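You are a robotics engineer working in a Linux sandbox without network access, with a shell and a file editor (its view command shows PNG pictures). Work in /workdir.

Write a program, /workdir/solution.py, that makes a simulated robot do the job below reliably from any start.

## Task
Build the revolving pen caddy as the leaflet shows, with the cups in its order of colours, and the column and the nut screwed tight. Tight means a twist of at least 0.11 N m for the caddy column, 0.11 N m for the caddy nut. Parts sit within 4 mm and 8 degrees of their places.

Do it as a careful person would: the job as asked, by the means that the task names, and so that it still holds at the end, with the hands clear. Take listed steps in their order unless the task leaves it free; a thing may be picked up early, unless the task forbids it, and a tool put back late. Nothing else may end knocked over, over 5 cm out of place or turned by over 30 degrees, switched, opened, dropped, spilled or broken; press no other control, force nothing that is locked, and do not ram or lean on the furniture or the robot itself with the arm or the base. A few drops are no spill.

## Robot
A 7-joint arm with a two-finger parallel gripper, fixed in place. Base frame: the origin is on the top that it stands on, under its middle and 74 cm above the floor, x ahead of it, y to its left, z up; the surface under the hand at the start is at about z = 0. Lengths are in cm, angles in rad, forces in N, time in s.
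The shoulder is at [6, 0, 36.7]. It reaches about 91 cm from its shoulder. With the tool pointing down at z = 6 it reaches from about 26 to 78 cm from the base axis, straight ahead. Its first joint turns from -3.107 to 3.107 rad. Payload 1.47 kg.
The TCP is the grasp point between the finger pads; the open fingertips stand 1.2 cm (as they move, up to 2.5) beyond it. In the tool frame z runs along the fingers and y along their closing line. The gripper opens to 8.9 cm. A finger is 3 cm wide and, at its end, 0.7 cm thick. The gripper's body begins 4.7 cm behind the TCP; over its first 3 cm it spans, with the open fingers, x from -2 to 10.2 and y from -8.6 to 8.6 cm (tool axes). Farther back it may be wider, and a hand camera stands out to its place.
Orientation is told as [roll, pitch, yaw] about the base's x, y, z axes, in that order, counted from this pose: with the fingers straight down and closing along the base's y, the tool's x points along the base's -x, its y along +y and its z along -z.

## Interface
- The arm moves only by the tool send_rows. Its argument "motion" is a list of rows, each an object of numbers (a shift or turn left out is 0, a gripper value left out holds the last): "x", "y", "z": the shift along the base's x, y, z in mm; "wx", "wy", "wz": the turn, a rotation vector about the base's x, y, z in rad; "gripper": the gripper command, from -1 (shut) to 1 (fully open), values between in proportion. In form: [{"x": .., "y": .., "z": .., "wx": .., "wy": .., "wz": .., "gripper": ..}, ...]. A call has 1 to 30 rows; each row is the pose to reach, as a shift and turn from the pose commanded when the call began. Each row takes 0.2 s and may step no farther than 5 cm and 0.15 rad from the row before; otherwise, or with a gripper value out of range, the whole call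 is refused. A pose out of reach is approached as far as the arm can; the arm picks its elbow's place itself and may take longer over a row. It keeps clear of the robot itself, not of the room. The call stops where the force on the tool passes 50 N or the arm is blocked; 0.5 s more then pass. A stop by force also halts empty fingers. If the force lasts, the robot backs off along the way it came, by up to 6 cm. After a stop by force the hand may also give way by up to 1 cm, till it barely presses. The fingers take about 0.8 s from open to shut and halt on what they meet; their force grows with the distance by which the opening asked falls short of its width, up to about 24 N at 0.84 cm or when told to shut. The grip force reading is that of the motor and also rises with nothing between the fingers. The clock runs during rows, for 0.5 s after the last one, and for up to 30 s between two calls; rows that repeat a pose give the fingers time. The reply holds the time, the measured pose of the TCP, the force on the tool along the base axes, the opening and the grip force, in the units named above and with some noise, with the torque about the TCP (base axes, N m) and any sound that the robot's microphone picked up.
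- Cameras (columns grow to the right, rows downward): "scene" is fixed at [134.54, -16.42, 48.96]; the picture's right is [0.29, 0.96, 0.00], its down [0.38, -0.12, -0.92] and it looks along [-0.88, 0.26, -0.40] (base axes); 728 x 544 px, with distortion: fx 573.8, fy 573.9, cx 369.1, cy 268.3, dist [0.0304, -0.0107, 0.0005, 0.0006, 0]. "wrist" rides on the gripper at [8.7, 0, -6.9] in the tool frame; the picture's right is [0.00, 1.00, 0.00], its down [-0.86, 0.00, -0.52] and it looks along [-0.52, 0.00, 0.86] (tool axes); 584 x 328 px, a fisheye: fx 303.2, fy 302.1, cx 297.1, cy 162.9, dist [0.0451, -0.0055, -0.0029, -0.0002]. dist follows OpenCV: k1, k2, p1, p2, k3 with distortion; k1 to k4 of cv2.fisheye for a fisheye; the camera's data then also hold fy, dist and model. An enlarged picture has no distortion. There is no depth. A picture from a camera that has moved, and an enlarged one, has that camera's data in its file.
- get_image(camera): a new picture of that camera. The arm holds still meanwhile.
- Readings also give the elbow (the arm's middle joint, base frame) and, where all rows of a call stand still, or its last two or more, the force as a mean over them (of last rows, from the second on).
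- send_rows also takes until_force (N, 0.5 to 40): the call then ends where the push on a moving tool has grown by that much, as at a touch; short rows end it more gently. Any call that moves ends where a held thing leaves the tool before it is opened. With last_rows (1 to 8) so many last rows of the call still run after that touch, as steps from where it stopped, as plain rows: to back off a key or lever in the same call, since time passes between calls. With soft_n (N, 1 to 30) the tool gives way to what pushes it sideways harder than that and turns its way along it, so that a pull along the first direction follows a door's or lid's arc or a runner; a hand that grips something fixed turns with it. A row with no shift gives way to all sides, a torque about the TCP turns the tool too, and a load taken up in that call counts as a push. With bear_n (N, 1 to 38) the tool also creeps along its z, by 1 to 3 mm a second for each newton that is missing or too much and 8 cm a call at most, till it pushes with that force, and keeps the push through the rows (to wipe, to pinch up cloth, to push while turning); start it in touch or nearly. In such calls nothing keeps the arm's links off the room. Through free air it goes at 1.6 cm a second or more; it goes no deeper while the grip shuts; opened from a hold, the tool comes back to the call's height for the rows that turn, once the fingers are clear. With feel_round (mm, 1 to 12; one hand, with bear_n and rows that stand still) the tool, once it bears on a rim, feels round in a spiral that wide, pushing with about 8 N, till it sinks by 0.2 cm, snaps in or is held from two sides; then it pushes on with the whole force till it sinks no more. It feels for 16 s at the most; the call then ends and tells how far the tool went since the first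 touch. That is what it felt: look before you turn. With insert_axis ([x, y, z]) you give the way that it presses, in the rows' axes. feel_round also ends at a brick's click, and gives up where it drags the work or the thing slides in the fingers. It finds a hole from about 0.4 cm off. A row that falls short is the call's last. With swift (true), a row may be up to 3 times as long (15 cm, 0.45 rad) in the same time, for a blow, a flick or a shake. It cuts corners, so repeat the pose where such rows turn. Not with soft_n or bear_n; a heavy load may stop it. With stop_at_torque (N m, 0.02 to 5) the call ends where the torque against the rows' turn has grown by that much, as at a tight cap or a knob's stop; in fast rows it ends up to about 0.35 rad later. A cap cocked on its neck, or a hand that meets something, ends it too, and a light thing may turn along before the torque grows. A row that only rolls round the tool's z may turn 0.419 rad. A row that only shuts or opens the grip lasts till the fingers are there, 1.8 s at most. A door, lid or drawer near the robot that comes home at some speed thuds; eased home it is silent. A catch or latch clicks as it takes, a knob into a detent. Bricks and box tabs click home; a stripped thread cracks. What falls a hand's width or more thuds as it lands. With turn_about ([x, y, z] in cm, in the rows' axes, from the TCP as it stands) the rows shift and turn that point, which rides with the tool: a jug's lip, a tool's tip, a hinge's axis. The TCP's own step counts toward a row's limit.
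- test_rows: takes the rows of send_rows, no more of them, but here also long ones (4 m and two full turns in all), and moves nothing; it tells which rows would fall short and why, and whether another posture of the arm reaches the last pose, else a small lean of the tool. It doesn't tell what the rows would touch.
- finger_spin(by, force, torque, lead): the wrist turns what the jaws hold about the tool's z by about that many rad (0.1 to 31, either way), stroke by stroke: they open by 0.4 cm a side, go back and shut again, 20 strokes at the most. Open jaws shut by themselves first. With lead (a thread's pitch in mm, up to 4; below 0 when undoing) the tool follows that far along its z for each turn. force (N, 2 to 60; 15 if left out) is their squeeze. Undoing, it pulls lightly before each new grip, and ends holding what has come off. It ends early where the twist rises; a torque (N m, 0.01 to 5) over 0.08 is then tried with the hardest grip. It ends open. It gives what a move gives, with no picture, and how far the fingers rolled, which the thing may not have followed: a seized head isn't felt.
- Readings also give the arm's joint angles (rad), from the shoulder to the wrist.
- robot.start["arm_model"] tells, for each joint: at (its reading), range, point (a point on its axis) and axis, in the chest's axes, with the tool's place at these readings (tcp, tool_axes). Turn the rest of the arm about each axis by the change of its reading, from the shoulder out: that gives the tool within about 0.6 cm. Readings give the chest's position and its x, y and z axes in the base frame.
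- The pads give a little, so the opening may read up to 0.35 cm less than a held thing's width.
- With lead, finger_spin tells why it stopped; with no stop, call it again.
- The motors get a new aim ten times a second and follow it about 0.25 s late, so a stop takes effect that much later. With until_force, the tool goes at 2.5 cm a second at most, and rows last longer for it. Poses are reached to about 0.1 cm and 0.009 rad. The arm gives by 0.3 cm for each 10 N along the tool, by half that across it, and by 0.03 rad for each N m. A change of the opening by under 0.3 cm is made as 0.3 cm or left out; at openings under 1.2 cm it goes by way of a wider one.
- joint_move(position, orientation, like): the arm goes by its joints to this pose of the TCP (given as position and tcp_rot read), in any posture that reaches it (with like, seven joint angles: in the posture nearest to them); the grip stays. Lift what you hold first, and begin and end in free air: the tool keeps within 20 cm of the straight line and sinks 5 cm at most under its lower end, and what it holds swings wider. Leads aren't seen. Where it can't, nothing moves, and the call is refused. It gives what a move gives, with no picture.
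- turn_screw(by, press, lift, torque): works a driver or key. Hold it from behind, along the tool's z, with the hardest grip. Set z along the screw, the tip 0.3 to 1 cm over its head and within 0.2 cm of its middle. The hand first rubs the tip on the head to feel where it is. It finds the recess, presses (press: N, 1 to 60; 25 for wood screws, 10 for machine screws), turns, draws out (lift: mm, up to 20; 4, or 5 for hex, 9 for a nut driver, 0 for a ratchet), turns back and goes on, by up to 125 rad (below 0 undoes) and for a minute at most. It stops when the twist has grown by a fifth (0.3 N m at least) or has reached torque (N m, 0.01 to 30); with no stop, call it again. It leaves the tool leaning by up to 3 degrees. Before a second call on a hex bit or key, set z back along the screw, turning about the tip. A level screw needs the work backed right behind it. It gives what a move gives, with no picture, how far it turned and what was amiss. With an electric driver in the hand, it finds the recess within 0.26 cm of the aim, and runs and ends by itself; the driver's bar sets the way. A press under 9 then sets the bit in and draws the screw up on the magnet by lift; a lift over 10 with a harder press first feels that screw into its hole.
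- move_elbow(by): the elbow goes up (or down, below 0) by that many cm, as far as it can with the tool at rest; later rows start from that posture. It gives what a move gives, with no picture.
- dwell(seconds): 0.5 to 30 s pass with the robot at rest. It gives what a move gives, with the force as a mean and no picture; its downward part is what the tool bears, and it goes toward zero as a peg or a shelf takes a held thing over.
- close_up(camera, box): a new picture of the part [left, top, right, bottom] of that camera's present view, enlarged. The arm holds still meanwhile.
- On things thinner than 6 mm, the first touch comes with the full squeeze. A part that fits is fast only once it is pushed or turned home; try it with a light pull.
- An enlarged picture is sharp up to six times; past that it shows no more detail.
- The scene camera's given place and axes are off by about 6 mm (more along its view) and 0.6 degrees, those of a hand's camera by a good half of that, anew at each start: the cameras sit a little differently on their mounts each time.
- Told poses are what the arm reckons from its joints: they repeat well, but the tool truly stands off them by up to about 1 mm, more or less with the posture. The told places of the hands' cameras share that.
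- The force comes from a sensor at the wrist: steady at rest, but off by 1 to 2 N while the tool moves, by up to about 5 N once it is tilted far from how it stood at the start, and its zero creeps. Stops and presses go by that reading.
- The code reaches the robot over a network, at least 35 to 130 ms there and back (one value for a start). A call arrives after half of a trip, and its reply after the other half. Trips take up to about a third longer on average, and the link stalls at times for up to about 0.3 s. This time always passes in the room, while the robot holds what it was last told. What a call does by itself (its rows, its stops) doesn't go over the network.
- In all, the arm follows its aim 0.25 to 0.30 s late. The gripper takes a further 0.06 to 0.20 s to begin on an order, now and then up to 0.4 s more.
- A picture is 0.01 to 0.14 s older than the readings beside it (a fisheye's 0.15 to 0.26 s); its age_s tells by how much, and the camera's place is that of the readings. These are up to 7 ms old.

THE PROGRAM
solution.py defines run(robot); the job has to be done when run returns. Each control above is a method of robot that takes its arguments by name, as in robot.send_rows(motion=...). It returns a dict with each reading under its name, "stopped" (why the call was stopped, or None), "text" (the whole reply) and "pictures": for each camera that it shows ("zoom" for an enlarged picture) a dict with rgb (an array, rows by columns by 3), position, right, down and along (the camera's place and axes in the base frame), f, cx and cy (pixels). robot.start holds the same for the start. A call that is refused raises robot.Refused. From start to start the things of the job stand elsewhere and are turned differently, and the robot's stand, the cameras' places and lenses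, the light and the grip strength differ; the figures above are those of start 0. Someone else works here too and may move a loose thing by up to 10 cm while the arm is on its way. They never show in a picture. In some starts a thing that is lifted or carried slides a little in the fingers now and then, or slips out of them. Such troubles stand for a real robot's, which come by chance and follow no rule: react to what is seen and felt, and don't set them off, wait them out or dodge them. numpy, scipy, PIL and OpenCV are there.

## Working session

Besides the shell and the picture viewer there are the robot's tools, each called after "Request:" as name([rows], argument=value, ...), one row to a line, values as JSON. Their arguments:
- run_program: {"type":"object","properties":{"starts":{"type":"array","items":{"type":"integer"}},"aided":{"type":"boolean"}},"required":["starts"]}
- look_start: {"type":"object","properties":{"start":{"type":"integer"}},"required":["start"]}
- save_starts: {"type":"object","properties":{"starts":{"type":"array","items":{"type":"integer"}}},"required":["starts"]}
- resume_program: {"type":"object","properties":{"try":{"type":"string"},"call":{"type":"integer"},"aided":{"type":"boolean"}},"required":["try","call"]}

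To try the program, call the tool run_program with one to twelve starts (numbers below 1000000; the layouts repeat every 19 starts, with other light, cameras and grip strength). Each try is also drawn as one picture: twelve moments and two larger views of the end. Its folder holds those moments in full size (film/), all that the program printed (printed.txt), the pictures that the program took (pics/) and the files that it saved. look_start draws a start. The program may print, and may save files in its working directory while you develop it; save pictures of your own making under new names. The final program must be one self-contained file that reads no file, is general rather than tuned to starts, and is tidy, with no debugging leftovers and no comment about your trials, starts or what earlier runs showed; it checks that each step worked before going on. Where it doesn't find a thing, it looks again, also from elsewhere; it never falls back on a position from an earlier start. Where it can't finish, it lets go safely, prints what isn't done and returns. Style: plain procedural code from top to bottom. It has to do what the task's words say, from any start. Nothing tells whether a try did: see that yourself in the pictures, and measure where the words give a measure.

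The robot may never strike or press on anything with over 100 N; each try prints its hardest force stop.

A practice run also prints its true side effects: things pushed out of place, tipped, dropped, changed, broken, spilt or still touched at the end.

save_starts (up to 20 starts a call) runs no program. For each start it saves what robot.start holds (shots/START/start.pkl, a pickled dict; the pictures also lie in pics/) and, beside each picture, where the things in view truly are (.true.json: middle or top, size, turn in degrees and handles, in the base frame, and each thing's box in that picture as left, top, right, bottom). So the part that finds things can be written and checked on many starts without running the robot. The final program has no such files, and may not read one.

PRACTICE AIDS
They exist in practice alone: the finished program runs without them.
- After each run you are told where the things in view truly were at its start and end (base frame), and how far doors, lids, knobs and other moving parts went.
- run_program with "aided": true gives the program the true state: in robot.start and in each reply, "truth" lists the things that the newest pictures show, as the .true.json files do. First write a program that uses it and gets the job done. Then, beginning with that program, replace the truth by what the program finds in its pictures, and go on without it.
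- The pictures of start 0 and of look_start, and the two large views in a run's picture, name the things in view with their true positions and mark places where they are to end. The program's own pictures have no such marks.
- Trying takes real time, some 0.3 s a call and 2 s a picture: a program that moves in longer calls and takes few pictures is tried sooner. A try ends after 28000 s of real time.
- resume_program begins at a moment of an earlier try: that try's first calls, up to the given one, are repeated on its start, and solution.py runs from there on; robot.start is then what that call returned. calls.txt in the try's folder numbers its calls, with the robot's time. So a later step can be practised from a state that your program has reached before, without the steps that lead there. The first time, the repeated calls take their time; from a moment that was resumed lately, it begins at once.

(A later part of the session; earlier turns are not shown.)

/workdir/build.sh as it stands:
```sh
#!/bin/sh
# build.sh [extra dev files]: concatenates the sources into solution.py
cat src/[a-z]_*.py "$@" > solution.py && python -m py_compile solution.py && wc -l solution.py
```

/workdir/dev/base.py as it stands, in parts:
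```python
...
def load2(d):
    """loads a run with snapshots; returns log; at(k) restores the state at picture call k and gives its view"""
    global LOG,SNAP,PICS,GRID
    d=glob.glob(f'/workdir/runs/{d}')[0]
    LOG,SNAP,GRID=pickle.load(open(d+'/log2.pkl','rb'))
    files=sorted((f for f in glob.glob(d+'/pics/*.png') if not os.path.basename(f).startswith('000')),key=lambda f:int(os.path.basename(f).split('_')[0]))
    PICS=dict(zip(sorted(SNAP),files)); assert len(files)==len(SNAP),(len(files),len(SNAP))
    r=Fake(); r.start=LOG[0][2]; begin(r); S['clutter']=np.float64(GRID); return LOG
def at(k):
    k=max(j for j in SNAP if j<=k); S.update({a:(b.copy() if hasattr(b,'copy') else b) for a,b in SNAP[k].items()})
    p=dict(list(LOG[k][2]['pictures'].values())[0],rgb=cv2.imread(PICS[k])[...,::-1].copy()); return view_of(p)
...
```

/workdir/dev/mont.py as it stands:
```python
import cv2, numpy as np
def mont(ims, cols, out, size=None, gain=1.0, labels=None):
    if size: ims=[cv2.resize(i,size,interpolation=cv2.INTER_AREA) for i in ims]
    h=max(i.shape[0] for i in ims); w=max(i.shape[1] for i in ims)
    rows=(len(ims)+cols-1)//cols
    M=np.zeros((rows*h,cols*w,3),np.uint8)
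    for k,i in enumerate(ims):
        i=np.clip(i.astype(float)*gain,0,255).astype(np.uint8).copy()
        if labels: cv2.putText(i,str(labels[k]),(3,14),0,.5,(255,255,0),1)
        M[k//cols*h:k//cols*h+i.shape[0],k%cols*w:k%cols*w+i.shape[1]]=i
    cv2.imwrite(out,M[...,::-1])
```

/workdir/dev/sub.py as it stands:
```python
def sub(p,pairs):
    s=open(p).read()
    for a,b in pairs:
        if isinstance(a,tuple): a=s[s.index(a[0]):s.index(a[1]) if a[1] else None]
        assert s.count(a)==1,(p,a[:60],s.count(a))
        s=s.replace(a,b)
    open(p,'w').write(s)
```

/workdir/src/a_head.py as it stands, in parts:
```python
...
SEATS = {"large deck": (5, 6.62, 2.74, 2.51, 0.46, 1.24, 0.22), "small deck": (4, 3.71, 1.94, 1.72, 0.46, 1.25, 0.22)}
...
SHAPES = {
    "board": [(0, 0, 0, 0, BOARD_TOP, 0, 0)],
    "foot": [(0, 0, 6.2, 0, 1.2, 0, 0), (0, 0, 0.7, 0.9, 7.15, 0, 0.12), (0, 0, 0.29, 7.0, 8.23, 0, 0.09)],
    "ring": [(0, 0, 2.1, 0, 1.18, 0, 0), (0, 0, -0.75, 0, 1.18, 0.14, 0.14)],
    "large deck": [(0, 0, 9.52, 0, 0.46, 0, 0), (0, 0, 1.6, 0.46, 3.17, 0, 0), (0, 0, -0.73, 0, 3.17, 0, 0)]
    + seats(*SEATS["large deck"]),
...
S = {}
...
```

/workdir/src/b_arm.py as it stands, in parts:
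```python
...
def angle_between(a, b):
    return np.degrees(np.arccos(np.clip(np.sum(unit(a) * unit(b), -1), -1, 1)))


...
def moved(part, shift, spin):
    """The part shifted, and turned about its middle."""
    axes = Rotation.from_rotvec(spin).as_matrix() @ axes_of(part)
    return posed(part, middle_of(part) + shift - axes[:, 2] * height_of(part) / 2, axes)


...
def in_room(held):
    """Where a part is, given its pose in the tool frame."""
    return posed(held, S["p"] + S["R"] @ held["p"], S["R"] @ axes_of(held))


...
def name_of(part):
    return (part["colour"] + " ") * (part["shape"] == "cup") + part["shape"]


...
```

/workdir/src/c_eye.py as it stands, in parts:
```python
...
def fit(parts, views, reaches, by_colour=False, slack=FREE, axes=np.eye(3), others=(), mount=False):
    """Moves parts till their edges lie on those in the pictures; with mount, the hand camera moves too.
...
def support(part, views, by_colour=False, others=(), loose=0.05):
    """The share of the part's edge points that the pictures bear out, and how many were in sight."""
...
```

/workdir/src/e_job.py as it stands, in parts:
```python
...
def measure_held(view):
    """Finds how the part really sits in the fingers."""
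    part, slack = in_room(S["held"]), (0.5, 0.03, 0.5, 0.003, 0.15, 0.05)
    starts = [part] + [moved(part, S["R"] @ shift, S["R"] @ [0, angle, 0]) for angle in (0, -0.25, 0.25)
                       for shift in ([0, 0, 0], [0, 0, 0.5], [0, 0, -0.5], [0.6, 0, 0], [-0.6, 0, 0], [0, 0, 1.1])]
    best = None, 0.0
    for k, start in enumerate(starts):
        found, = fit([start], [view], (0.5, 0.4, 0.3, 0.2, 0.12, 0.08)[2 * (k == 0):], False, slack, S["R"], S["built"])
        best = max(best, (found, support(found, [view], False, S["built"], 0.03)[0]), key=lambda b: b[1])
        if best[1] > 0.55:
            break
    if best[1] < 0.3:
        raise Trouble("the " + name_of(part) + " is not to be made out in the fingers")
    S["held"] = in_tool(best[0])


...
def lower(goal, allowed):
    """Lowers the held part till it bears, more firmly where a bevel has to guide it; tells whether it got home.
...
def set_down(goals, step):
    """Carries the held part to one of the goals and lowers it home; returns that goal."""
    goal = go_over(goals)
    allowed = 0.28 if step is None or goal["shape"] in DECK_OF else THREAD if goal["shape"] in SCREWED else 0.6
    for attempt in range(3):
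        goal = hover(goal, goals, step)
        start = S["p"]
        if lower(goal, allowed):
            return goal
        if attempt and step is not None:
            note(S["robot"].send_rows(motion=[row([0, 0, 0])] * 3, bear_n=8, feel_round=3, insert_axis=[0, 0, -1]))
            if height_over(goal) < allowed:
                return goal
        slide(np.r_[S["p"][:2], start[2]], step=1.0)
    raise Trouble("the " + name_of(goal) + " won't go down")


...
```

```bash
cd /workdir && cat > dev/t_held2.py <<'EOF'
exec(open('dev/base.py').read())
import time
shifts=([0, 0, 0], [0, 0, 0.5], [0, 0, -0.5], [0.6, 0, 0], [-0.6, 0, 0], [0, 0, 1.1])
slack=(0.5, 0.03, 0.5, 0.003, 0.15, 0.05)
out=[]
t0=time.time()
for d in sys.argv[1:]:
    load2(d)
    ks=[int(l.split()[0]) for l in open(f'runs/{d}/events.txt') if ' measure_held ' in l]
    for k in ks:
        v=at(k); part=in_room(S['held'])
        f,=fit([part],[v],(0.3,0.2,0.12,0.08),False,slack,S['R'],S['built'])
        s=support(f,[v],False,S['built'],.03)[0]; c=support(f,[v],True,S['built'],.03)[0] if part['colour']!='steel' else -1
        mv=np.linalg.norm(f['p']-part['p']); an=angle_between(f['a'],part['a'])
        out.append((part['shape'],s,c,mv,an))
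        if s<0.56 or mv>0.35:
            res=[]
            for angle in (0,-.25,.25,-.55,.55,-.85,.85):
                for sh in shifts:
                    g,=fit([moved(part, S["R"] @ sh, S["R"] @ [0, angle, 0])],[v],(0.5,0.4,0.3,0.2,0.12,0.08),False,slack,S['R'],S['built'])
                    res.append((support(g,[v],False,S['built'],.03)[0],g))
            s2,g=max(res,key=lambda r:r[0])
            c2=support(g,[v],True,S['built'],.03)[0] if part['colour']!='steel' else -1
            print(d[4:],k,name_of(part),'first %.2f c%.2f mv%.2f %.0f'%(s,c,mv,an),'| best %.2f c%.2f mv%.2f %.0f'%(s2,c2,np.linalg.norm(g['p']-part['p']),angle_between(g['a'],part['a'])),'apart %.2f'%np.linalg.norm(g['p']-f['p']),flush=True)
for sh in SHAPES:
    a=np.array([o[1:] for o in out if o[0]==sh])
    if len(a): print(sh,len(a),np.percentile(a[:,0],[5,25,50]).round(2),np.percentile(a[:,1],[5,25,50]).round(2),np.percentile(a[:,2],[50,90]).round(2))
print(time.time()-t0)
EOF
timeout 560 python dev/t_held2.py $(ls runs | grep 023_) 
```

```text
start108 247 green cup first 0.64 c0.33 mv0.58 2 | best 0.76 c0.29 mv0.48 0 apart 0.10
start109 414 pot first 0.83 c0.52 mv0.37 0 | best 0.82 c0.53 mv0.38 0 apart 0.02
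start111 129 large deck first 0.54 c0.42 mv0.14 0 | best 0.54 c0.42 mv0.14 0 apart 0.00
start113 381 nut first 0.84 c0.43 mv0.38 3 | best 0.85 c0.45 mv0.24 1 apart 0.17
start114 352 small deck first 0.52 c0.46 mv0.09 0 | best 0.52 c0.46 mv0.09 0 apart 0.00
start114 476 pot first 0.56 c0.63 mv0.30 2 | best 0.66 c0.43 mv0.14 1 apart 0.41
start219 390 nut first 0.49 c0.12 mv0.80 2 | best 0.81 c0.59 mv1.88 46 apart 1.99
start219 398 nut first 0.44 c0.16 mv0.20 3 | best 0.73 c0.54 mv1.99 43 apart 1.79
start219 406 nut first 0.39 c0.16 mv0.15 2 | best 0.71 c0.64 mv2.07 45 apart 1.99
start219 416 nut first 0.45 c0.43 mv0.35 4 | best 0.84 c0.57 mv2.11 43 apart 1.86
start219 470 nut first 0.46 c0.14 mv0.28 6 | best 0.73 c0.67 mv1.92 43 apart 1.82
start219 478 nut first 0.45 c0.13 mv0.27 5 | best 0.70 c0.64 mv2.00 43 apart 1.77
start219 596 pot first 0.49 c0.38 mv0.35 4 | best 0.71 c0.51 mv0.24 1 apart 0.33
start230 121 large deck first 0.55 c0.49 mv0.04 0 | best 0.55 c0.49 mv0.04 0 apart 0.00
start230 370 small deck first 0.52 c0.74 mv0.13 0 | best 0.52 c0.74 mv0.14 0 apart 0.00
start255 93 nut first 0.89 c0.36 mv0.39 4 | best 0.90 c0.36 mv0.40 4 apart 0.01
start255 224 large deck first 0.52 c0.67 mv0.04 0 | best 0.52 c0.67 mv0.04 0 apart 0.00
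start255 246 large deck first 0.53 c0.50 mv0.05 0 | best 0.53 c0.50 mv0.05 0 apart 0.00
start255 292 column first 0.42 c-1.00 mv0.14 1 | best 0.69 c-1.00 mv0.04 1 apart 0.14
start255 535 pot first 0.41 c0.33 mv0.35 4 | best 0.79 c0.52 mv0.25 0 apart 0.59
ring 11 [0.74 0.76 0.8 ] [0.84 0.89 0.91] [0.08 0.12]
large deck 12 [0.53 0.55 0.56] [0.13 0.3  0.46] [0.09 0.13]
collar 13 [0.78 0.8  0.85] [0.75 0.8  0.83] [0.11 0.19]
column 11 [0.51 0.71 0.74] [-1. -1. -1.] [0.11 0.14]
cup 63 [0.69 0.78 0.8 ] [0.06 0.33 0.46] [0.09 0.16]
small deck 11 [0.52 0.57 0.58] [0.46 0.62 0.7 ] [0.09 0.12]
nut 34 [0.44 0.6  0.76] [0.13 0.25 0.53] [0.13 0.34]
pot 55 [0.6  0.71 0.77] [0.43 0.59 0.64] [0.12 0.26]
28.065866947174072
```

```bash
cd /workdir && python - <<'EOF'
exec(open('dev/base.py').read())
L=load2('023_start219')
for k in range(382,390):
    n,kw,r,_=L[k]
    print(k,n,{a:b for a,b in kw.items() if a!='motion'},(len(kw['motion']),{a:round(b,1) for a,b in kw['motion'][-1].items()}) if 'motion' in kw else '',r['position'],r['contact_force'],r['grip_width'],r['stopped'])
EOF
```

```text
Traceback (most recent call last):
  File "<stdin>", line 5, in <module>
KeyError: 'position'
```

```bash
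cd /workdir && cat > /tmp/e.py <<'EOF'
exec(open('dev/sub.py').read())
sub('src/e_job.py',[("""    starts = [part] + [moved(part, S["R"] @ shift, S["R"] @ [0, angle, 0]) for angle in (0, -0.25, 0.25)
""","""    starts = [part] + [moved(part, S["R"] @ shift, S["R"] @ [0, angle, 0])
                       for angle in (0, -0.25, 0.25, -0.55, 0.55, -0.85, 0.85)
"""),("""        best = max(best, (found, support(found, [view], False, S["built"], 0.03)[0]), key=lambda b: b[1])
        if best[1] > 0.55:
            break
    if best[1] < 0.3:""","""        score = support(found, [view], False, S["built"], 0.03)[0] - 0.04 * np.linalg.norm(found["p"] - part["p"])
        best = max(best, (found, score), key=lambda b: b[1])
        if best[1] > (0.5 if part["shape"] in SEATS else 0.67):
            break
    if best[1] < 0.3:""")])
EOF
python /tmp/e.py && ./build.sh && cat > dev/t_held3.py <<'EOF'
exec(open('dev/base.py').read())
import time,re
t0=time.time();n=0
for d in sys.argv[1:]:
    load2(d)
    ev=open(f'runs/{d}/events.txt').read().split('\n')
    for i,l in enumerate(ev):
        if ' measure_held ' not in l: continue
        k=int(l.split()[0]); v=at(k); old=np.array([float(x) for x in re.findall(r'-?\d+\.\d*',l)]); prior=S['held']['p']
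        n+=1
        try: measure_held(v)
        except Trouble as e: print(d,k,'TROUBLE'); continue
        h=S['held']
        if np.linalg.norm(h['p']-old[:3])>0.15:
            low=next((e for e in ev[i:] if ' lower ' in e),'')
            print(d[4:],k,name_of(h),'prior',prior,'old',old[:3],old[6],'new',h['p'],'%.2f'%support(in_room(h),[v],False,S['built'],.03)[0],'dz %.2f'%(S['R']@(h['p']-old[:3]))[2],'|',low[5:],flush=True)
print(n,time.time()-t0)
EOF
timeout 560 python dev/t_held3.py $(ls runs | grep "023_\|016_\|014_")
python - <<'EOF'
exec(open('dev/base.py').read())
L=load2('023_start219')
for k in range(383,390):
    n,kw,r,_=L[k]
    print(k,n,{a:b for a,b in kw.items() if a!='motion'},(len(kw['motion']),{a:round(b,1) for a,b in kw['motion'][-1].items()}) if 'motion' in kw else '',r['position'],r['contact_force'],r['grip_width'],r['stopped'])
EOF
```

```text
1938 solution.py
start79 614 pot prior [0.07 0.   4.07] old [-0.23  0.04  4.03] 0.66 new [-0.07  0.05  3.69] 0.87 dz 0.34 | lower pot 0.34 False
start79 622 pot prior [-0.23  0.04  4.03] old [-0.18  0.05  4.04] 0.66 new [0.11 0.08 3.36] 0.71 dz 0.67 | lower pot 0.21 True
start83 463 nut prior [1.54 0.   3.69] old [2.12 0.   3.26] 0.59 new [ 1.63 -0.05  4.  ] 0.92 dz -0.18 | lower nut 0.21 True
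start83 466 nut prior [2.12 0.   3.26] old [ 2.14 -0.02  3.16] 0.55 new [ 1.61 -0.08  3.97] 0.92 dz -0.22 | lower nut 0.21 True
start85 388 nut prior [-1.33 -0.    3.49] old [-0.94  0.02  3.14] 0.55 new [-1.66 -0.01  3.45] 0.88 dz -0.77 | lower nut 0.71 False
start85 396 nut prior [-0.94  0.02  3.14] old [-0.9   0.01  3.09] 0.66 new [-1.6   0.04  3.57] 0.83 dz -0.85 | lower nut 0.75 False
start86 336 red cup prior [0.66 0.   7.66] old [0.79 0.11 7.81] 0.56 new [0.68 0.09 7.96] 0.80 dz -0.12 | lower red cup 0.04 True
start87 349 green cup prior [0.06 0.   7.93] old [-0.1   0.02  8.04] 0.64 new [-0.06  0.01  7.89] 0.70 dz 0.15 | lower green cup -0.16 True
start90 355 nut prior [3.87 0.   0.81] old [3.78 0.06 0.8 ] 0.62 new [3.84 0.08 0.63] 0.62 dz 0.12 | lower nut 0.10 True
start77 63 pot prior [-0.05 -0.    3.99] old [-0.31 -0.02  4.26] 0.61 new [-0.13 -0.05  3.92] 0.69 dz 0.34 | lower pot -0.26 True
start82 76 pot prior [-0.    0.    3.96] old [-0.2   0.05  4.17] 0.65 new [-0.1   0.06  3.98] 0.70 dz 0.19 | lower pot -0.18 True
start82 208 column prior [0.01 0.   7.64] old [0.12 0.07 7.61] 0.58 new [-0.02  0.06  7.89] 0.76 dz -0.28 | lower column 0.63 True
start82 473 pot prior [ 0.04 -0.    3.99] old [-0.17 -0.    4.2 ] 0.66 new [-0.07  0.    4.02] 0.69 dz 0.18 | lower pot -0.13 True
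start88 473 pot prior [-0.05  0.    4.04] old [-0.46  0.08  4.45] 0.62 new [-0.29  0.08  4.06] 0.83 dz 0.39 | lower pot 0.21 True
start114 476 pot prior [ 0.05 -0.    4.02] old [-0.16 -0.01  4.24] 0.56 new [ 0.03 -0.    3.88] 0.66 dz 0.36 | lower pot 0.23 True
start219 74 pot prior [0.01 0.   3.93] old [-0.18  0.01  4.06] 0.62 new [-0.07  0.02  3.86] 0.84 dz 0.20 | lower pot -0.10 True
start219 192 column prior [0.01 0.   7.65] old [0.09 0.03 7.74] 0.6 new [0.   0.03 7.91] 0.75 dz -0.17 | lower column 0.55 True
start219 390 nut prior [-2.17  0.    3.36] old [-1.39 -0.03  2.69] 0.57 new [-0.74  0.04  4.58] 0.79 dz -0.55 | lower nut 1.11 False
start219 398 nut prior [-1.39 -0.03  2.69] old [-1.56 -0.05  2.66] 0.55 new [-0.77  0.05  4.57] 0.73 dz -0.56 | lower nut 0.94 False
start219 406 nut prior [-1.56 -0.05  2.66] old [-1.44 -0.01  2.69] 0.51 new [-0.76  0.01  4.57] 0.71 dz -0.55 | lower nut 1.05 False
start219 416 nut prior [-1.44 -0.01  2.69] old [-1.34  0.    2.77] 0.6 new [-0.65  0.02  4.64] 0.83 dz -1.33 | lower nut 1.13 False
start219 424 nut prior [-1.34  0.    2.77] old [-1.4   0.01  2.73] 0.6 new [-0.68  0.02  4.58] 0.84 dz -1.30 | lower nut 1.15 False
start219 432 nut prior [-1.4   0.01  2.73] old [-1.37 -0.01  2.72] 0.61 new [-0.66  0.03  4.59] 0.84 dz -1.32 | lower nut 1.17 False
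start219 442 nut prior [-1.37 -0.01  2.72] old [-1.34 -0.01  2.72] 0.6 new [-0.66  0.02  4.6 ] 0.84 dz -1.36 | lower nut 1.19 False
start219 451 nut prior [-1.34 -0.01  2.72] old [-1.41 -0.01  2.77] 0.6 new [-0.68  0.02  4.61] 0.85 dz -1.31 | lower nut 1.09 False
start219 460 nut prior [-1.41 -0.01  2.77] old [-1.43  0.02  2.79] 0.6 new [-0.67 -0.02  4.61] 0.86 dz -1.26 | lower nut 1.08 False
start219 470 nut prior [-1.43  0.02  2.79] old [-1.34 -0.04  2.6 ] 0.55 new [-0.74  0.07  4.58] 0.73 dz -0.73 | lower nut 1.20 False
start219 478 nut prior [-1.34 -0.04  2.6 ] old [-1.2  -0.07  2.47] 0.51 new [-0.65  0.04  4.48] 0.70 dz -0.78 | lower nut 0.63 True
start255 367 yellow cup prior [0.28 0.   7.94] old [0.28 0.13 8.25] 0.56 new [0.19 0.14 8.46] 0.76 dz -0.19 | lower yellow cup 0.24 True
610 53.614814043045044
383 send_rows {} (1, {'gripper': -1.0}) [12.65, 24.98, 2.99] [-0.6, 0.8, 0.3] 2.93 None
384 dwell {'seconds': 0.5}  [12.65, 24.98, 2.99] [-0.6, 0.5, 0.1] 2.93 None
385 send_rows {} (6, {'x': -2.7, 'y': 0.4, 'z': 85.0, 'wx': 0.0, 'wy': 0.0, 'wz': 0.0}) [12.42, 25.03, 11.5] [-0.5, 0.7, -0.4] 2.89 None
386 joint_move {'position': [12.4555136120693, 25.010032234239247, 18.507550482140665], 'orientation': [0.039409043726440274, -0.6121202853234676, -1.7401617623169976], 'like': [1.268510760322596, 0.05542851053747028, 0.10019503980110028, 2.4381634471179043, -0.06610525199505886, 1.2597582933273916, -0.0034152744404161127]}  [12.49, 24.96, 18.52] [-0.5, 0.3, -0.5] 2.89 None
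387 joint_move {'position': [23.671258820334874, 25.04696015652044, 13.116222537279127], 'orientation': [-7.806255641895632e-14, 0.9607047097857886, -0.17738770107509377], 'like': [0.5420652638901624, 0.435924160119244, 0.0027317620330332315, 2.2676589068218798, 0.5942739337465492, 1.309092550337254, -2.846307763300958]}  [23.69, 25.02, 13.13] [1.1, -0.4, -0.1] 2.89 None
388 send_rows {'until_force': 5} (15, {'x': -0.2, 'y': 0.2, 'z': -72.1, 'wx': 0.0, 'wy': -0.0, 'wz': -0.0}) [23.63, 25.12, 5.98] [1.0, 0.0, 0.0] 2.89 None
389 dwell {'seconds': 0.5}  [23.65, 25.12, 5.98] [0.7, 0.0, 0.0] 2.89 None
```

```bash
cd /workdir && ./build.sh dev/tail.py
```

```text
2011 solution.py
```

Request:
run_program(starts=[115,116,117,118,119,120,121,122,123,124,125])

```text
start 115: the program ran to its end; ended at 1136 s after 553 calls; force stops 0; side effects: none; picture: runs/024_start115/film.png
truly, at the start (base frame, cm): bearing ring middle [52.1, -14.4, 1.5], turned -99.0 degrees; large deck middle [30.5, -13.5, 2.5], turned 90.0 degrees; brass collar middle [52.5, -22.8, 1.4], turned 37.0 degrees; small deck middle [46.5, -3.5, 2.1], turned 90.0 degrees; red pen cup middle [33.0, 39.0, 4.9], turned 90.0 degrees; yellow pen cup middle [40.4, 23.9, 4.9], turned -89.0 degrees; green pen cup middle [43.9, 50.0, 2.4], turned -2.0 degrees; blue pen cup middle [24.5, 39.0, 4.9], turned 90.0 degrees; orange pen cup middle [34.7, 31.9, 4.9], turned 147.0 degrees; clip pot middle [51.4, 33.9, 2.4], turned -98.0 degrees; clip pot middle [45.4, 5.5, 2.4], turned 8.0 degrees; clip pot middle [31.8, 46.2, 1.5], turned -109.0 degrees; clip pot middle [25.8, 19.7, 2.4], turned 111.0 degrees; caddy column middle [41.5, 30.0, 6.8], turned 90.0 degrees; caddy nut middle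 [26.8, 26.6, 2.4], turned 159.0 degrees; caddy kit board middle [36.5, 10.0, 1.5], turned 90.0 degrees
truly, at the end (base frame, cm): large deck middle [31.5, 10.0, 5.3], turned 110.0 degrees; brass collar middle [31.5, 10.0, 7.4], turned 84.0 degrees; small deck middle [31.4, 10.0, 16.7], turned 167.0 degrees; red pen cup middle [25.2, 11.9, 8.3], turned 40.0 degrees; yellow pen cup middle [27.7, 4.6, 8.3], turned 154.0 degrees; green pen cup middle [35.5, 4.8, 8.3], turned -47.0 degrees; blue pen cup middle [37.8, 12.3, 8.3], turned 67.0 degrees; orange pen cup middle [31.3, 16.7, 8.3], turned 144.0 degrees; clip pot middle [27.9, 10.9, 17.6], turned -19.0 degrees; clip pot middle [32.3, 13.6, 17.6], turned 85.0 degrees; clip pot middle [35.1, 9.1, 17.6], turned 122.0 degrees; clip pot middle [30.7, 6.4, 17.6], turned 165.0 degrees; caddy column middle [31.5, 10.0, 13.5], turned 78.0 degrees; caddy nut middle [31.5, 10.0, 19.8], turned 157.0 degrees
The caddy is built.
done 16 calls 554 cpu 109

start 116: the program ran to its end; ended at 1068 s after 503 calls; force stops 0; side effects: none; picture: runs/024_start116/film.png
truly, at the start (base frame, cm): bearing ring middle [38.7, -14.5, 1.5], turned 98.0 degrees; large deck middle [25.5, -13.5, 2.5], turned 90.0 degrees; brass collar middle [48.8, -23.9, 1.0], turned -86.0 degrees; small deck middle [41.5, -3.5, 2.1], turned 90.0 degrees; red pen cup middle [43.9, 39.3, 4.9], turned -63.0 degrees; yellow pen cup middle [17.3, 31.4, 4.9], turned 16.0 degrees; green pen cup middle [27.8, 39.3, 4.9], turned 169.0 degrees; blue pen cup middle [19.5, 39.0, 4.9], turned 90.0 degrees; orange pen cup middle [26.8, 30.9, 4.9], turned -173.0 degrees; clip pot middle [38.7, 23.7, 2.4], turned -121.0 degrees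; clip pot middle [49.5, 21.7, 1.9], turned -95.0 degrees; clip pot middle [29.9, 22.2, 2.4], turned 108.0 degrees; clip pot middle [42.8, 32.6, 2.4], turned 150.0 degrees; caddy column middle [36.5, 30.0, 6.8], turned 90.0 degrees; caddy nut middle [21.9, 23.9, 2.4], turned 124.0 degrees; caddy kit board middle [31.5, 10.0, 1.5], turned 90.0 degrees
truly, at the end (base frame, cm): large deck middle [26.5, 10.0, 5.3], turned -168.0 degrees; brass collar middle [26.5, 10.1, 7.4], turned 95.0 degrees; small deck middle [26.5, 10.0, 16.7], turned 155.0 degrees; red pen cup middle [23.9, 4.1, 8.3], turned 20.0 degrees; yellow pen cup middle [31.5, 5.6, 8.3], turned -94.0 degrees; green pen cup middle [32.3, 13.4, 8.3], turned 103.0 degrees; blue pen cup middle [25.2, 16.6, 8.3], turned 63.0 degrees; orange pen cup middle [20.0, 10.8, 8.3], turned 155.0 degrees; clip pot middle [30.0, 8.5, 17.6], turned 143.0 degrees; clip pot middle [23.2, 11.5, 17.6], turned -115.0 degrees; clip pot middle [25.0, 6.6, 17.6], turned 110.0 degrees; clip pot middle [28.1, 13.4, 17.6], turned -158.0 degrees; caddy column middle [26.5, 10.0, 13.5], turned 77.0 degrees; caddy nut middle [26.5, 10.0, 19.8], turned -23.0 degrees
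Trying again: the fingers missed the small deck
The caddy is built.
done 16 calls 504 cpu 96

start 117: the program ran to its end; ended at 1244 s after 633 calls; force stops 0; side effects: none; picture: runs/024_start117/film.png
truly, at the start (base frame, cm): bearing ring middle [33.2, -0.2, 1.5], turned -105.0 degrees; large deck middle [35.4, -13.5, 2.5], turned 90.0 degrees; brass collar middle [55.6, -12.5, 1.4], turned 139.0 degrees; small deck middle [51.4, -3.5, 2.1], turned 90.0 degrees; red pen cup middle [39.9, 22.1, 4.9], turned 13.0 degrees; yellow pen cup middle [52.5, 6.5, 4.9], turned 102.0 degrees; green pen cup middle [46.4, 50.3, 2.4], turned 173.0 degrees; blue pen cup middle [29.4, 39.0, 4.9], turned 90.0 degrees; orange pen cup middle [48.7, 13.9, 4.9], turned 34.0 degrees; clip pot middle [46.2, 22.3, 2.4], turned 0.0 degrees; clip pot middle [56.8, 16.4, 2.4], turned -87.0 degrees; clip pot middle [38.4, 34.6, 2.4], turned 50.0 degrees; clip pot middle [39.1, 0.5, 2.4], turned -91.0 degrees; caddy column middle [46.4, 30.0, 6.8], turned 90.0 degrees; caddy nut middle [33.0, 25.3, 2.4], turned 65.0 degrees; caddy foot middle [36.4, 10.0, 5.0], turned 90.0 degrees
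truly, at the end (base frame, cm): large deck middle [36.5, 9.9, 5.3], turned 110.0 degrees; brass collar middle [36.5, 9.9, 7.4], turned 172.0 degrees; small deck middle [36.5, 9.9, 16.7], turned 146.0 degrees; red pen cup middle [30.2, 11.8, 8.3], turned 66.0 degrees; yellow pen cup middle [32.7, 4.5, 8.3], turned 40.0 degrees; green pen cup middle [40.5, 4.7, 8.3], turned 88.0 degrees; blue pen cup middle [42.7, 12.2, 8.3], turned 2.0 degrees; orange pen cup middle [36.3, 16.5, 8.3], turned 22.0 degrees; clip pot middle [38.6, 13.0, 17.6], turned 17.0 degrees; clip pot middle [39.6, 7.9, 17.6], turned -171.0 degrees; clip pot middle [34.4, 6.9, 17.6], turned 93.0 degrees; clip pot middle [33.3, 12.0, 17.6], turned -160.0 degrees; caddy column middle [36.4, 9.9, 13.5], turned 77.0 degrees; caddy nut middle [36.4, 9.9, 19.8], turned -6.0 degrees
Trying again: the fingers missed the orange cup
The caddy is built.
done 16 calls 634 cpu 108

start 118: the program ran to its end; ended at 1127 s after 533 calls; force stops 0; side effects: none; picture: runs/024_start118/film.png
truly, at the start (base frame, cm): bearing ring middle [45.5, -16.8, 1.5], turned 126.0 degrees; large deck middle [25.5, -13.5, 2.5], turned 90.0 degrees; brass collar middle [44.2, -24.5, 1.2], turned 107.0 degrees; small deck middle [41.5, -3.5, 2.1], turned 90.0 degrees; red pen cup middle [23.3, 20.9, 4.9], turned 72.0 degrees; yellow pen cup middle [44.2, 21.4, 4.9], turned 98.0 degrees; green pen cup middle [46.4, 43.3, 4.9], turned 93.0 degrees; blue pen cup middle [19.5, 39.0, 4.9], turned 90.0 degrees; orange pen cup middle [28.6, 38.3, 4.9], turned 140.0 degrees; clip pot middle [38.1, 20.3, 2.4], turned -6.0 degrees; clip pot middle [38.5, 13.2, 2.4], turned 155.0 degrees; clip pot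 middle [38.5, 40.7, 2.4], turned 152.0 degrees; clip pot middle [40.9, 28.2, 2.4], turned 179.0 degrees; caddy column middle [36.5, 30.0, 6.8], turned 90.0 degrees; caddy nut middle [38.0, 34.3, 2.4], turned -161.0 degrees; caddy kit board middle [31.5, 10.0, 1.5], turned 90.0 degrees
truly, at the end (base frame, cm): large deck middle [26.5, 10.0, 5.3], turned 119.0 degrees; brass collar middle [26.5, 10.0, 7.4], turned -36.0 degrees; small deck middle [26.5, 10.1, 16.7], turned 155.0 degrees; red pen cup middle [19.9, 10.8, 8.3], turned 33.0 degrees; yellow pen cup middle [23.6, 4.0, 8.3], turned -9.0 degrees; green pen cup middle [31.2, 5.5, 8.3], turned 123.0 degrees; blue pen cup middle [32.2, 13.2, 8.3], turned 44.0 degrees; orange pen cup middle [25.1, 16.5, 8.3], turned 141.0 degrees; clip pot middle [24.9, 6.7, 17.6], turned -125.0 degrees; clip pot middle [29.8, 8.4, 17.6], turned 154.0 degrees; clip pot middle [28.1, 13.5, 17.6], turned 163.0 degrees; clip pot middle [23.2, 11.6, 17.6], turned 138.0 degrees; caddy column middle [26.5, 10.0, 13.5], turned 72.0 degrees; caddy nut middle [26.5, 10.0, 19.8], turned -25.0 degrees
Trying again: the nut is not in the fingers
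The caddy is built.
done 16 calls 534 cpu 126

start 119: the program ran to its end; ended at 1197 s after 638 calls; force stops 0; side effects: none; picture: runs/024_start119/film.png
truly, at the start (base frame, cm): bearing ring middle [51.6, 24.7, 1.2], turned 40.0 degrees; large deck middle [34.6, 8.5, 2.5], turned 135.0 degrees; brass collar middle [23.5, 16.3, 1.4], turned 7.0 degrees; small deck middle [38.9, 26.9, 2.1], turned 135.0 degrees; red pen cup middle [16.9, 43.1, 4.9], turned 66.0 degrees; yellow pen cup middle [6.5, 43.8, 4.9], turned 14.0 degrees; green pen cup middle [1.3, 50.6, 4.9], turned 2.0 degrees; blue pen cup middle [-6.7, 41.4, 4.9], turned 135.0 degrees; orange pen cup middle [8.7, 31.2, 4.9], turned -64.0 degrees; clip pot middle [13.9, 60.3, 2.4], turned -41.0 degrees; clip pot middle [34.2, 43.0, 1.9], turned 69.0 degrees; clip pot middle [33.1, 34.1, 2.4], turned 35.0 degrees; clip pot middle [24.7, 38.3, 2.4], turned 134.0 degrees; caddy column middle [11.6, 47.0, 6.8], turned 135.0 degrees; caddy nut middle [16.3, 52.8, 2.4], turned -161.0 degrees; caddy foot middle [18.7, 25.8, 5.0], turned 135.0 degrees
truly, at the end (base frame, cm): large deck middle [20.9, 29.4, 5.3], turned 152.0 degrees; brass collar middle [20.9, 29.4, 7.4], turned 22.0 degrees; small deck middle [20.9, 29.3, 16.7], turned -162.0 degrees; red pen cup middle [16.3, 34.2, 8.3], turned 8.0 degrees; yellow pen cup middle [14.9, 26.5, 8.3], turned 48.0 degrees; green pen cup middle [21.7, 22.8, 8.3], turned -118.0 degrees; blue pen cup middle [27.4, 28.1, 8.3], turned 26.0 degrees; orange pen cup middle [24.0, 35.2, 8.3], turned -83.0 degrees; clip pot middle [17.3, 28.1, 17.6], turned 38.0 degrees; clip pot middle [22.0, 25.9, 17.6], turned 10.0 degrees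; clip pot middle [19.7, 32.9, 17.6], turned -35.0 degrees; clip pot middle [24.4, 30.5, 17.6], turned -154.0 degrees; caddy column middle [20.8, 29.3, 13.5], turned 120.0 degrees; caddy nut middle [20.8, 29.3, 19.8], turned -116.0 degrees
Trying again: the move was stopped: the held thing left the tool; the commanded pose is now the measured one
Trying again: the fingers missed the large deck
Trying again: the pot is not in the fingers
The caddy is built.
done 16 calls 639 cpu 70

start 120: the program ran to its end; ended at 1037 s after 503 calls; force stops 0; side effects: none; picture: runs/024_start120/film.png
truly, at the start (base frame, cm): bearing ring middle [74.5, 20.7, 1.5], turned 22.0 degrees; large deck middle [73.5, 5.5, 2.5], turned -180.0 degrees; brass collar middle [80.1, 27.9, 1.4], turned -70.0 degrees; small deck middle [63.9, 25.1, 2.1], turned 86.0 degrees; red pen cup middle [37.4, 22.8, 4.9], turned 16.0 degrees; yellow pen cup middle [30.0, -0.5, 4.9], turned -180.0 degrees; green pen cup middle [26.6, 27.2, 4.9], turned -83.0 degrees; blue pen cup middle [21.0, -0.5, 4.9], turned -180.0 degrees; orange pen cup middle [19.0, 5.7, 4.9], turned 177.0 degrees; clip pot middle [60.3, 0.5, 2.4], turned -164.0 degrees; clip pot middle [19.8, 21.9, 2.4], turned 101.0 degrees; clip pot middle [53.1, 17.9, 2.4], turned -139.0 degrees; clip pot middle [37.5, 12.9, 2.4], turned 120.0 degrees; caddy column middle [30.0, 16.5, 6.8], turned -180.0 degrees; caddy nut middle [38.7, 2.1, 2.4], turned -56.0 degrees; caddy kit board middle [50.0, 11.5, 1.5], turned -180.0 degrees
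truly, at the end (base frame, cm): large deck middle [50.0, 6.5, 5.3], turned 171.0 degrees; brass collar middle [50.0, 6.5, 7.4], turned 164.0 degrees; small deck middle [50.0, 6.5, 16.7], turned 45.0 degrees; red pen cup middle [44.2, 9.5, 8.3], turned -69.0 degrees; yellow pen cup middle [45.3, 1.9, 8.3], turned -96.0 degrees; green pen cup middle [52.9, 0.5, 8.3], turned -164.0 degrees; blue pen cup middle [56.6, 7.4, 8.3], turned 129.0 degrees; orange pen cup middle [51.1, 13.1, 8.3], turned -113.0 degrees; clip pot middle [52.6, 9.2, 17.6], turned 141.0 degrees; clip pot middle [52.7, 3.9, 17.6], turned 13.0 degrees; clip pot middle [47.4, 9.1, 17.6], turned -72.0 degrees; clip pot middle [47.4, 3.9, 17.6], turned 142.0 degrees; caddy column middle [50.0, 6.5, 13.5], turned 151.0 degrees; caddy nut middle [50.0, 6.5, 19.8], turned -102.0 degrees
The caddy is built.
done 16 calls 504 cpu 62

start 121: the program ran to its end; ended at 1361 s after 693 calls; force stops 0; side effects: none; picture: runs/024_start121/film.png
truly, at the start (base frame, cm): bearing ring middle [43.9, 7.2, 1.5], turned 179.0 degrees; large deck middle [25.5, -13.5, 2.5], turned 90.0 degrees; brass collar middle [30.4, 0.5, 1.4], turned 117.0 degrees; small deck middle [41.5, -3.5, 2.1], turned 90.0 degrees; red pen cup middle [40.3, 18.0, 4.9], turned 30.0 degrees; yellow pen cup middle [24.1, 31.7, 4.9], turned 104.0 degrees; green pen cup middle [40.7, 41.5, 4.9], turned -10.0 degrees; blue pen cup middle [19.5, 39.0, 4.9], turned 90.0 degrees; orange pen cup middle [21.9, 20.7, 4.9], turned 159.0 degrees; clip pot middle [44.5, -27.3, 1.6], turned -2.0 degrees; clip pot middle [39.9, 35.4, 2.4], turned 76.0 degrees; clip pot middle [31.7, 22.0, 2.4], turned -44.0 degrees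; clip pot middle [40.8, 24.7, 2.4], turned -94.0 degrees; caddy column middle [36.5, 30.0, 6.8], turned 90.0 degrees; caddy nut middle [35.2, 35.1, 2.4], turned 111.0 degrees; caddy kit board middle [31.5, 10.0, 1.5], turned 90.0 degrees
truly, at the end (base frame, cm): large deck middle [26.5, 10.0, 5.3], turned 119.0 degrees; brass collar middle [26.5, 10.0, 7.4], turned 77.0 degrees; small deck middle [26.5, 10.0, 16.7], turned 155.0 degrees; red pen cup middle [19.9, 10.8, 8.3], turned 20.0 degrees; yellow pen cup middle [23.6, 4.1, 8.3], turned -23.0 degrees; green pen cup middle [31.3, 5.5, 8.3], turned 28.0 degrees; blue pen cup middle [32.4, 13.2, 8.3], turned 47.0 degrees; orange pen cup middle [25.3, 16.5, 8.3], turned 157.0 degrees; clip pot middle [23.2, 11.5, 17.6], turned 166.0 degrees; clip pot middle [29.9, 8.4, 17.6], turned -32.0 degrees; clip pot middle [24.9, 6.6, 17.6], turned -53.0 degrees; clip pot middle [28.1, 13.4, 17.6], turned -73.0 degrees; caddy column middle [26.5, 10.0, 13.5], turned 71.0 degrees; caddy nut middle [26.5, 10.0, 19.8], turned 8.0 degrees
Trying again: the collar is not in the fingers
Trying again: the collar is not in the fingers
Trying again: the nut won't go down
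The caddy is built.
done 16 calls 694 cpu 165

start 122: the program ran to its end; ended at 1066 s after 500 calls; force stops 0; side effects: none; picture: runs/024_start122/film.png
truly, at the start (base frame, cm): bearing ring middle [52.1, -16.2, 1.5], turned -80.0 degrees; large deck middle [30.5, -13.5, 2.5], turned 90.0 degrees; brass collar middle [54.2, -22.3, 1.0], turned 110.0 degrees; small deck middle [46.5, -3.5, 2.1], turned 90.0 degrees; red pen cup middle [51.2, 39.3, 4.9], turned -144.0 degrees; yellow pen cup middle [26.0, 27.4, 4.9], turned -1.0 degrees; green pen cup middle [34.9, 39.0, 4.9], turned -163.0 degrees; blue pen cup middle [24.5, 39.0, 4.9], turned 90.0 degrees; orange pen cup middle [51.2, 31.6, 4.9], turned 95.0 degrees; clip pot middle [51.7, 25.8, 2.4], turned -83.0 degrees; clip pot middle [45.2, 15.0, 2.4], turned -34.0 degrees; clip pot middle [54.4, 20.1, 1.9], turned -154.0 degrees; clip pot middle [34.1, 20.3, 2.4], turned -120.0 degrees; caddy column middle [41.5, 30.0, 6.8], turned 90.0 degrees; caddy nut middle [40.3, 5.3, 2.4], turned -168.0 degrees
truly, at the end (base frame, cm): large deck middle [31.5, 9.8, 5.3], turned 106.0 degrees; brass collar middle [31.5, 9.7, 7.4], turned 147.0 degrees; small deck middle [31.5, 9.7, 16.7], turned 165.0 degrees; red pen cup middle [25.3, 11.9, 8.3], turned 67.0 degrees; yellow pen cup middle [27.5, 4.6, 8.3], turned 88.0 degrees; green pen cup middle [35.3, 4.2, 8.3], turned -172.0 degrees; blue pen cup middle [37.9, 11.6, 8.3], turned 9.0 degrees; orange pen cup middle [31.7, 16.3, 8.3], turned 96.0 degrees; clip pot middle [35.1, 8.8, 17.6], turned -9.0 degrees; clip pot middle [32.5, 13.4, 17.6], turned 49.0 degrees; clip pot middle [28.0, 10.8, 17.6], turned -164.0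 degrees; clip pot middle [30.6, 6.2, 17.6], turned 173.0 degrees; caddy column middle [31.5, 9.8, 13.5], turned 75.0 degrees; caddy nut middle [31.5, 9.8, 19.8], turned 140.0 degrees
Trying again: the fingers missed the nut
The caddy is built.
done 16 calls 501 cpu 74

start 123: the program ran to its end; ended at 1230 s after 630 calls; force stops 0; side effects: none; picture: runs/024_start123/film.png
truly, at the start (base frame, cm): bearing ring middle [55.5, -49.8, 1.5], turned 135.0 degrees; large deck middle [41.7, -62.2, 2.5], turned 135.0 degrees; brass collar middle [66.3, -53.6, 1.0], turned -155.0 degrees; small deck middle [46.0, -43.8, 2.1], turned 135.0 degrees; red pen cup middle [24.0, -19.2, 4.9], turned 136.0 degrees; yellow pen cup middle [34.9, -37.7, 4.9], turned 116.0 degrees; green pen cup middle [8.3, -16.9, 4.9], turned -107.0 degrees; blue pen cup middle [0.4, -29.3, 4.9], turned 135.0 degrees; orange pen cup middle [17.3, -34.5, 4.9], turned 40.0 degrees; clip pot middle [43.7, -28.3, 1.6], turned 140.0 degrees; clip pot middle [10.9, -26.9, 2.4], turned 54.0 degrees; clip pot middle [32.8, -51.3, 2.4], turned -145.0 degrees; clip pot middle [24.3, -8.8, 1.6], turned 139.0 degrees; caddy column middle [18.7, -23.7, 6.8], turned 135.0 degrees; caddy nut middle [-3.1, -22.6, 1.5], turned 138.0 degrees; caddy kit board middle [29.4, -41.4, 1.5], turned 135.0 degrees
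truly, at the end (base frame, cm): large deck middle [25.9, -44.9, 5.3], turned 88.0 degrees; brass collar middle [25.8, -44.9, 7.4], turned 116.0 degrees; small deck middle [25.8, -44.9, 16.7], turned 154.0 degrees; red pen cup middle [28.0, -38.6, 8.3], turned 65.0 degrees; yellow pen cup middle [20.7, -40.9, 8.3], turned 160.0 degrees; green pen cup middle [20.4, -48.6, 8.3], turned 160.0 degrees; blue pen cup middle [27.7, -51.3, 8.3], turned 163.0 degrees; orange pen cup middle [32.5, -45.1, 8.3], turned 90.0 degrees; clip pot middle [27.5, -41.6, 17.6], turned 6.0 degrees; clip pot middle [29.2, -46.5, 17.6], turned -177.0 degrees; clip pot middle [24.2, -48.2, 17.6], turned -166.0 degrees; clip pot middle [22.6, -43.3, 17.6], turned -4.0 degrees; caddy column middle [25.9, -44.9, 13.5], turned 128.0 degrees; caddy nut middle [25.9, -44.9, 19.8], turned 165.0 degrees
Trying again: the move was stopped: the held thing left the tool; the commanded pose is now the measured one
Trying again: the pot is not in the fingers
The caddy is built.
done 16 calls 631 cpu 96

start 124: the program ran to its end; ended at 1093 s after 523 calls; force stops 0; side effects: none; picture: runs/024_start124/film.png
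truly, at the start (base frame, cm): bearing ring middle [52.8, 23.2, 1.5], turned -144.0 degrees; large deck middle [73.5, 5.5, 2.5], turned -180.0 degrees; brass collar middle [84.8, 22.1, 1.1], turned 77.0 degrees; small deck middle [63.5, 21.5, 2.1], turned -180.0 degrees; red pen cup middle [21.0, 8.0, 4.9], turned -180.0 degrees; yellow pen cup middle [28.1, 0.4, 4.9], turned -65.0 degrees; green pen cup middle [36.0, 18.3, 4.9], turned -37.0 degrees; blue pen cup middle [21.0, -0.5, 4.9], turned 180.0 degrees; orange pen cup middle [23.3, 27.2, 4.9], turned 159.0 degrees; clip pot middle [39.0, 10.5, 2.4], turned -157.0 degrees; clip pot middle [43.2, 19.5, 2.4], turned -93.0 degrees; clip pot middle [31.5, 31.0, 1.6], turned -4.0 degrees; clip pot middle [35.2, 1.6, 2.4], turned -173.0 degrees; caddy column middle [30.0, 16.5, 6.8], turned -180.0 degrees; caddy nut middle [12.5, 23.1, 1.5], turned 172.0 degrees; caddy kit board middle [50.0, 11.5, 1.5], turned 180.0 degrees
truly, at the end (base frame, cm): large deck middle [50.1, 6.5, 5.3], turned 170.0 degrees; brass collar middle [50.1, 6.5, 7.4], turned 78.0 degrees; small deck middle [50.0, 6.5, 16.7], turned 137.0 degrees; red pen cup middle [44.2, 9.6, 8.3], turned -91.0 degrees; yellow pen cup middle [45.3, 1.9, 8.3], turned 152.0 degrees; green pen cup middle [52.9, 0.5, 8.3], turned -94.0 degrees; blue pen cup middle [56.6, 7.4, 8.3], turned 120.0 degrees; orange pen cup middle [51.2, 13.0, 8.3], turned 118.0 degrees; clip pot middle [47.3, 9.0, 17.6], turned -85.0 degrees; clip pot middle [52.7, 3.9, 17.6], turned -158.0 degrees; clip pot middle [52.6, 9.2, 17.6], turned -74.0 degrees; clip pot middle [47.5, 3.8, 17.6], turned -92.0 degrees; caddy column middle [50.0, 6.5, 13.5], turned 154.0 degrees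; caddy nut middle [50.0, 6.5, 19.8], turned -27.0 degrees
The caddy is built.
done 16 calls 524 cpu 106

start 125: the program ran to its end; ended at 1187 s after 569 calls; force stops 0; side effects: none; picture: runs/024_start125/film.png
truly, at the start (base frame, cm): bearing ring middle [55.8, 15.9, 1.5], turned -145.0 degrees; large deck middle [34.6, 8.5, 2.5], turned 135.0 degrees; brass collar middle [47.7, 14.7, 1.4], turned -125.0 degrees; small deck middle [38.9, 26.9, 2.1], turned 135.0 degrees; red pen cup middle [4.1, 40.4, 4.9], turned -64.0 degrees; yellow pen cup middle [-0.9, 32.9, 4.9], turned -148.0 degrees; green pen cup middle [26.0, 48.1, 4.9], turned -87.0 degrees; blue pen cup middle [-6.7, 41.4, 4.9], turned 135.0 degrees; orange pen cup middle [3.4, 57.3, 4.9], turned 27.0 degrees; clip pot middle [43.7, 19.0, 2.4], turned 37.0 degrees; clip pot middle [16.0, 60.5, 2.0], turned -50.0 degrees; clip pot middle [11.2, 36.0, 2.4], turned -100.0 degrees; clip pot middle [5.3, 64.7, 1.6], turned 47.0 degrees; caddy column middle [11.6, 47.0, 6.8], turned 135.0 degrees; caddy nut middle [16.5, 43.6, 2.4], turned -31.0 degrees; caddy kit board middle [22.3, 29.4, 1.5], turned 135.0 degrees
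truly, at the end (base frame, cm): large deck middle [21.2, 29.2, 5.3], turned 152.0 degrees; brass collar middle [21.2, 29.2, 7.4], turned -81.0 degrees; small deck middle [21.2, 29.2, 16.7], turned -165.0 degrees; red pen cup middle [16.5, 34.0, 8.3], turned -135.0 degrees; yellow pen cup middle [15.2, 26.2, 8.3], turned -112.0 degrees; green pen cup middle [22.1, 22.6, 8.3], turned 179.0 degrees; blue pen cup middle [27.6, 28.0, 8.3], turned 75.0 degrees; orange pen cup middle [24.3, 35.1, 8.3], turned -7.0 degrees; clip pot middle [20.1, 32.8, 17.6], turned 97.0 degrees; clip pot middle [22.2, 25.7, 17.6], turned -11.0 degrees; clip pot middle [24.8, 30.2, 17.6], turned -130.0 degrees; clip pot middle [17.6, 28.3, 17.6], turned 67.0 degrees; caddy column middle [21.2, 29.1, 13.5], turned 7.0 degrees; caddy nut middle [21.2, 29.1, 19.8], turned 23.0 degrees
The caddy is built.
done 16 calls 570 cpu 105
```

```bash
cd /workdir; cp solution.py dev/solution_024.py; grep -B16 -A16 "TROUBLE.*won't go" runs/024_start121/events.txt | cut -c1-150 | head -60; grep -h "screw_down" runs/024_start*/events.txt runs/023_start*/events.txt| awk '{print $3,$4}' | tr '\n' ';'
```

```text
 449 is_between_fingers True 0.77 85 [-0.01  0.02 -0.01]
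 451 grip nut step None w 2.88 tilt 0.11 held [-2.47 -0.    1.88] [1. 0. 0.]
 456 measure_held [-2.41 -0.06  1.92] [ 1.   -0.01  0.01] 0.79
 459 lower nut -0.17 True
 468 inspect nut p[26.34 34.79  2.42] t90 -> nut p[26.35 34.91  2.31] t90
 472 measure nut p[26.36 34.88  2.31] t90 moved [ 0.01 -0.02 -0.01]
 476 is_between_fingers True 0.90 75 [ 0.06 -0.23 -0.01]
 478 grip nut step None w 2.92 tilt 35.52 held [-1.88  0.    3.22] [ 0.82 -0.   -0.58]
 480 REFUSED joint_move it found no way there; nothing moved
 482 follow [ 0.46  0.07 -0.51  0.04  0.28 -0.15 -0.2 ]
 485 measure_held [-1.4   0.02  3.04] [ 0.76  0.01 -0.65] 0.73
 490 lower nut 0.57 False
 494 measure_held [-1.4   0.04  3.03] [ 0.76  0.01 -0.65] 0.72
 498 lower nut 0.59 False
 502 measure_held [-1.41  0.05  3.02] [ 0.76  0.   -0.65] 0.72
 507 lower nut 0.59 False
 508 TROUBLE the nut won't go down
 514 measure_held [-2.01  0.06  3.63] [ 0.77  0.02 -0.64] 0.89
 517 lower nut -0.18 True
 533 refit_caddy True [26.53 10.    0.9 ] [0.51 1.22] 0.60 952
 533 survey 5 missing []
 536 refit_caddy True [26.46 10.03  0.9 ] [0.51 1.22] 0.70 576
 540 measure nut p[ 40.4  -14.45   0.88] t0 moved [0.24 0.25 0.03]
 544 is_between_fingers True 0.87 92 [ 0.06  0.   -0.07]
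 546 grip nut step 11 w 2.95 tilt 0.16 held [0.   0.   4.04] [ 0. -0. -1.]
 551 measure_held [-0.18  0.11  4.13] [ 0.  0. -1.] 0.73
 551 refit_caddy True [26.45 10.06  0.9 ] [0.51 1.22] 0.60 512
 554 lower nut 0.55 True
 557 STOP finger_spin the twist at the wrist rose to the torque asked for
 557 screw_down True -0.14 [ 0.02 -0.07 20.99]
 562 refit_caddy True [26.43  9.99  0.9 ] [0.51 1.14] 0.69 83
 562 is_seated nut True 0.75 79 [ 0.01 -0.   -0.13]
 566 measure pot p[40.75 24.74  0.89] t0 moved [-0.01 -0.    0.02]
True -0.01;True 0.31;True -0.26;True 0.25;True -0.09;True -0.20;True -0.11;True -0.06;True -0.14;True 0.04;True -0.19;True -0.05;True -0.14;True -0.14;True -0.04;True -0.08;True 0.31;True 0.16;True -0.01;True -0.02;True 0.48;True -0.14;True 0.07;True 0.16;True -0.05;True 0.11;True -0.11;True -0.18;True -0.09;True -0.05;True 0.04;True -0.06;True -0.09;True -0.13;True -0.04;True 0.26;True 0.14;True 0.08;True -0.13;True -0.01;True -0.16;True 0.09;True -0.08;True -0.15;
```

```bash
cd /workdir && cat > /tmp/e.py <<'EOF'
exec(open('dev/sub.py').read())
sub('src/e_job.py',[("""        score = support(found, [view], False, S["built"], 0.03)[0] - 0.04 * np.linalg.norm(found["p"] - part["p"])
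        best = max(best, (found, score), key=lambda b: b[1])
        if best[1] > (0.5 if part["shape"] in SEATS else 0.67):
            break
""","""        apart = np.linalg.norm(found["p"] - part["p"])
        best = max(best, (found, support(found, [view], False, S["built"], 0.03)[0] - 0.04 * apart), key=lambda b: b[1])
        if best[0] is found and apart < 0.3 and best[1] > (0.5 if part["shape"] in SEATS else 0.67):
            break
"""),("""        if lower(goal, allowed):
            return goal
        if attempt and""","""        if lower(goal, allowed + 0.25 * attempt * (step is None)):
            return goal
        if attempt and""")])
EOF
python /tmp/e.py && ./build.sh && awk 'length>120' solution.py; timeout 560 python dev/t_held3.py $(ls runs | grep "024_\|023_") | grep -v "start219 [34]"
```

```text
1938 solution.py
start113 381 nut prior [-1.59 -0.    3.52] old [-1.71 -0.03  3.88] 0.84 new [-1.74 -0.01  3.71] 0.85 dz 0.08 | lower nut -0.27 True
start114 476 pot prior [ 0.05 -0.    4.02] old [-0.16 -0.01  4.24] 0.56 new [ 0.03 -0.    3.88] 0.66 dz 0.36 | lower pot 0.23 True
start219 74 pot prior [0.01 0.   3.93] old [-0.18  0.01  4.06] 0.62 new [-0.07  0.02  3.86] 0.84 dz 0.20 | lower pot -0.10 True
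start219 192 column prior [0.01 0.   7.65] old [0.09 0.03 7.74] 0.6 new [0.   0.03 7.91] 0.75 dz -0.17 | lower column 0.55 True
start255 367 yellow cup prior [0.28 0.   7.94] old [0.28 0.13 8.25] 0.56 new [0.19 0.14 8.46] 0.76 dz -0.19 | lower yellow cup 0.24 True
start121 485 nut prior [-1.88  0.    3.22] old [-1.4   0.02  3.04] 0.73 new [-2.07  0.01  3.57] 0.89 dz -0.85 | lower nut 0.57 False
430 48.014113903045654
```

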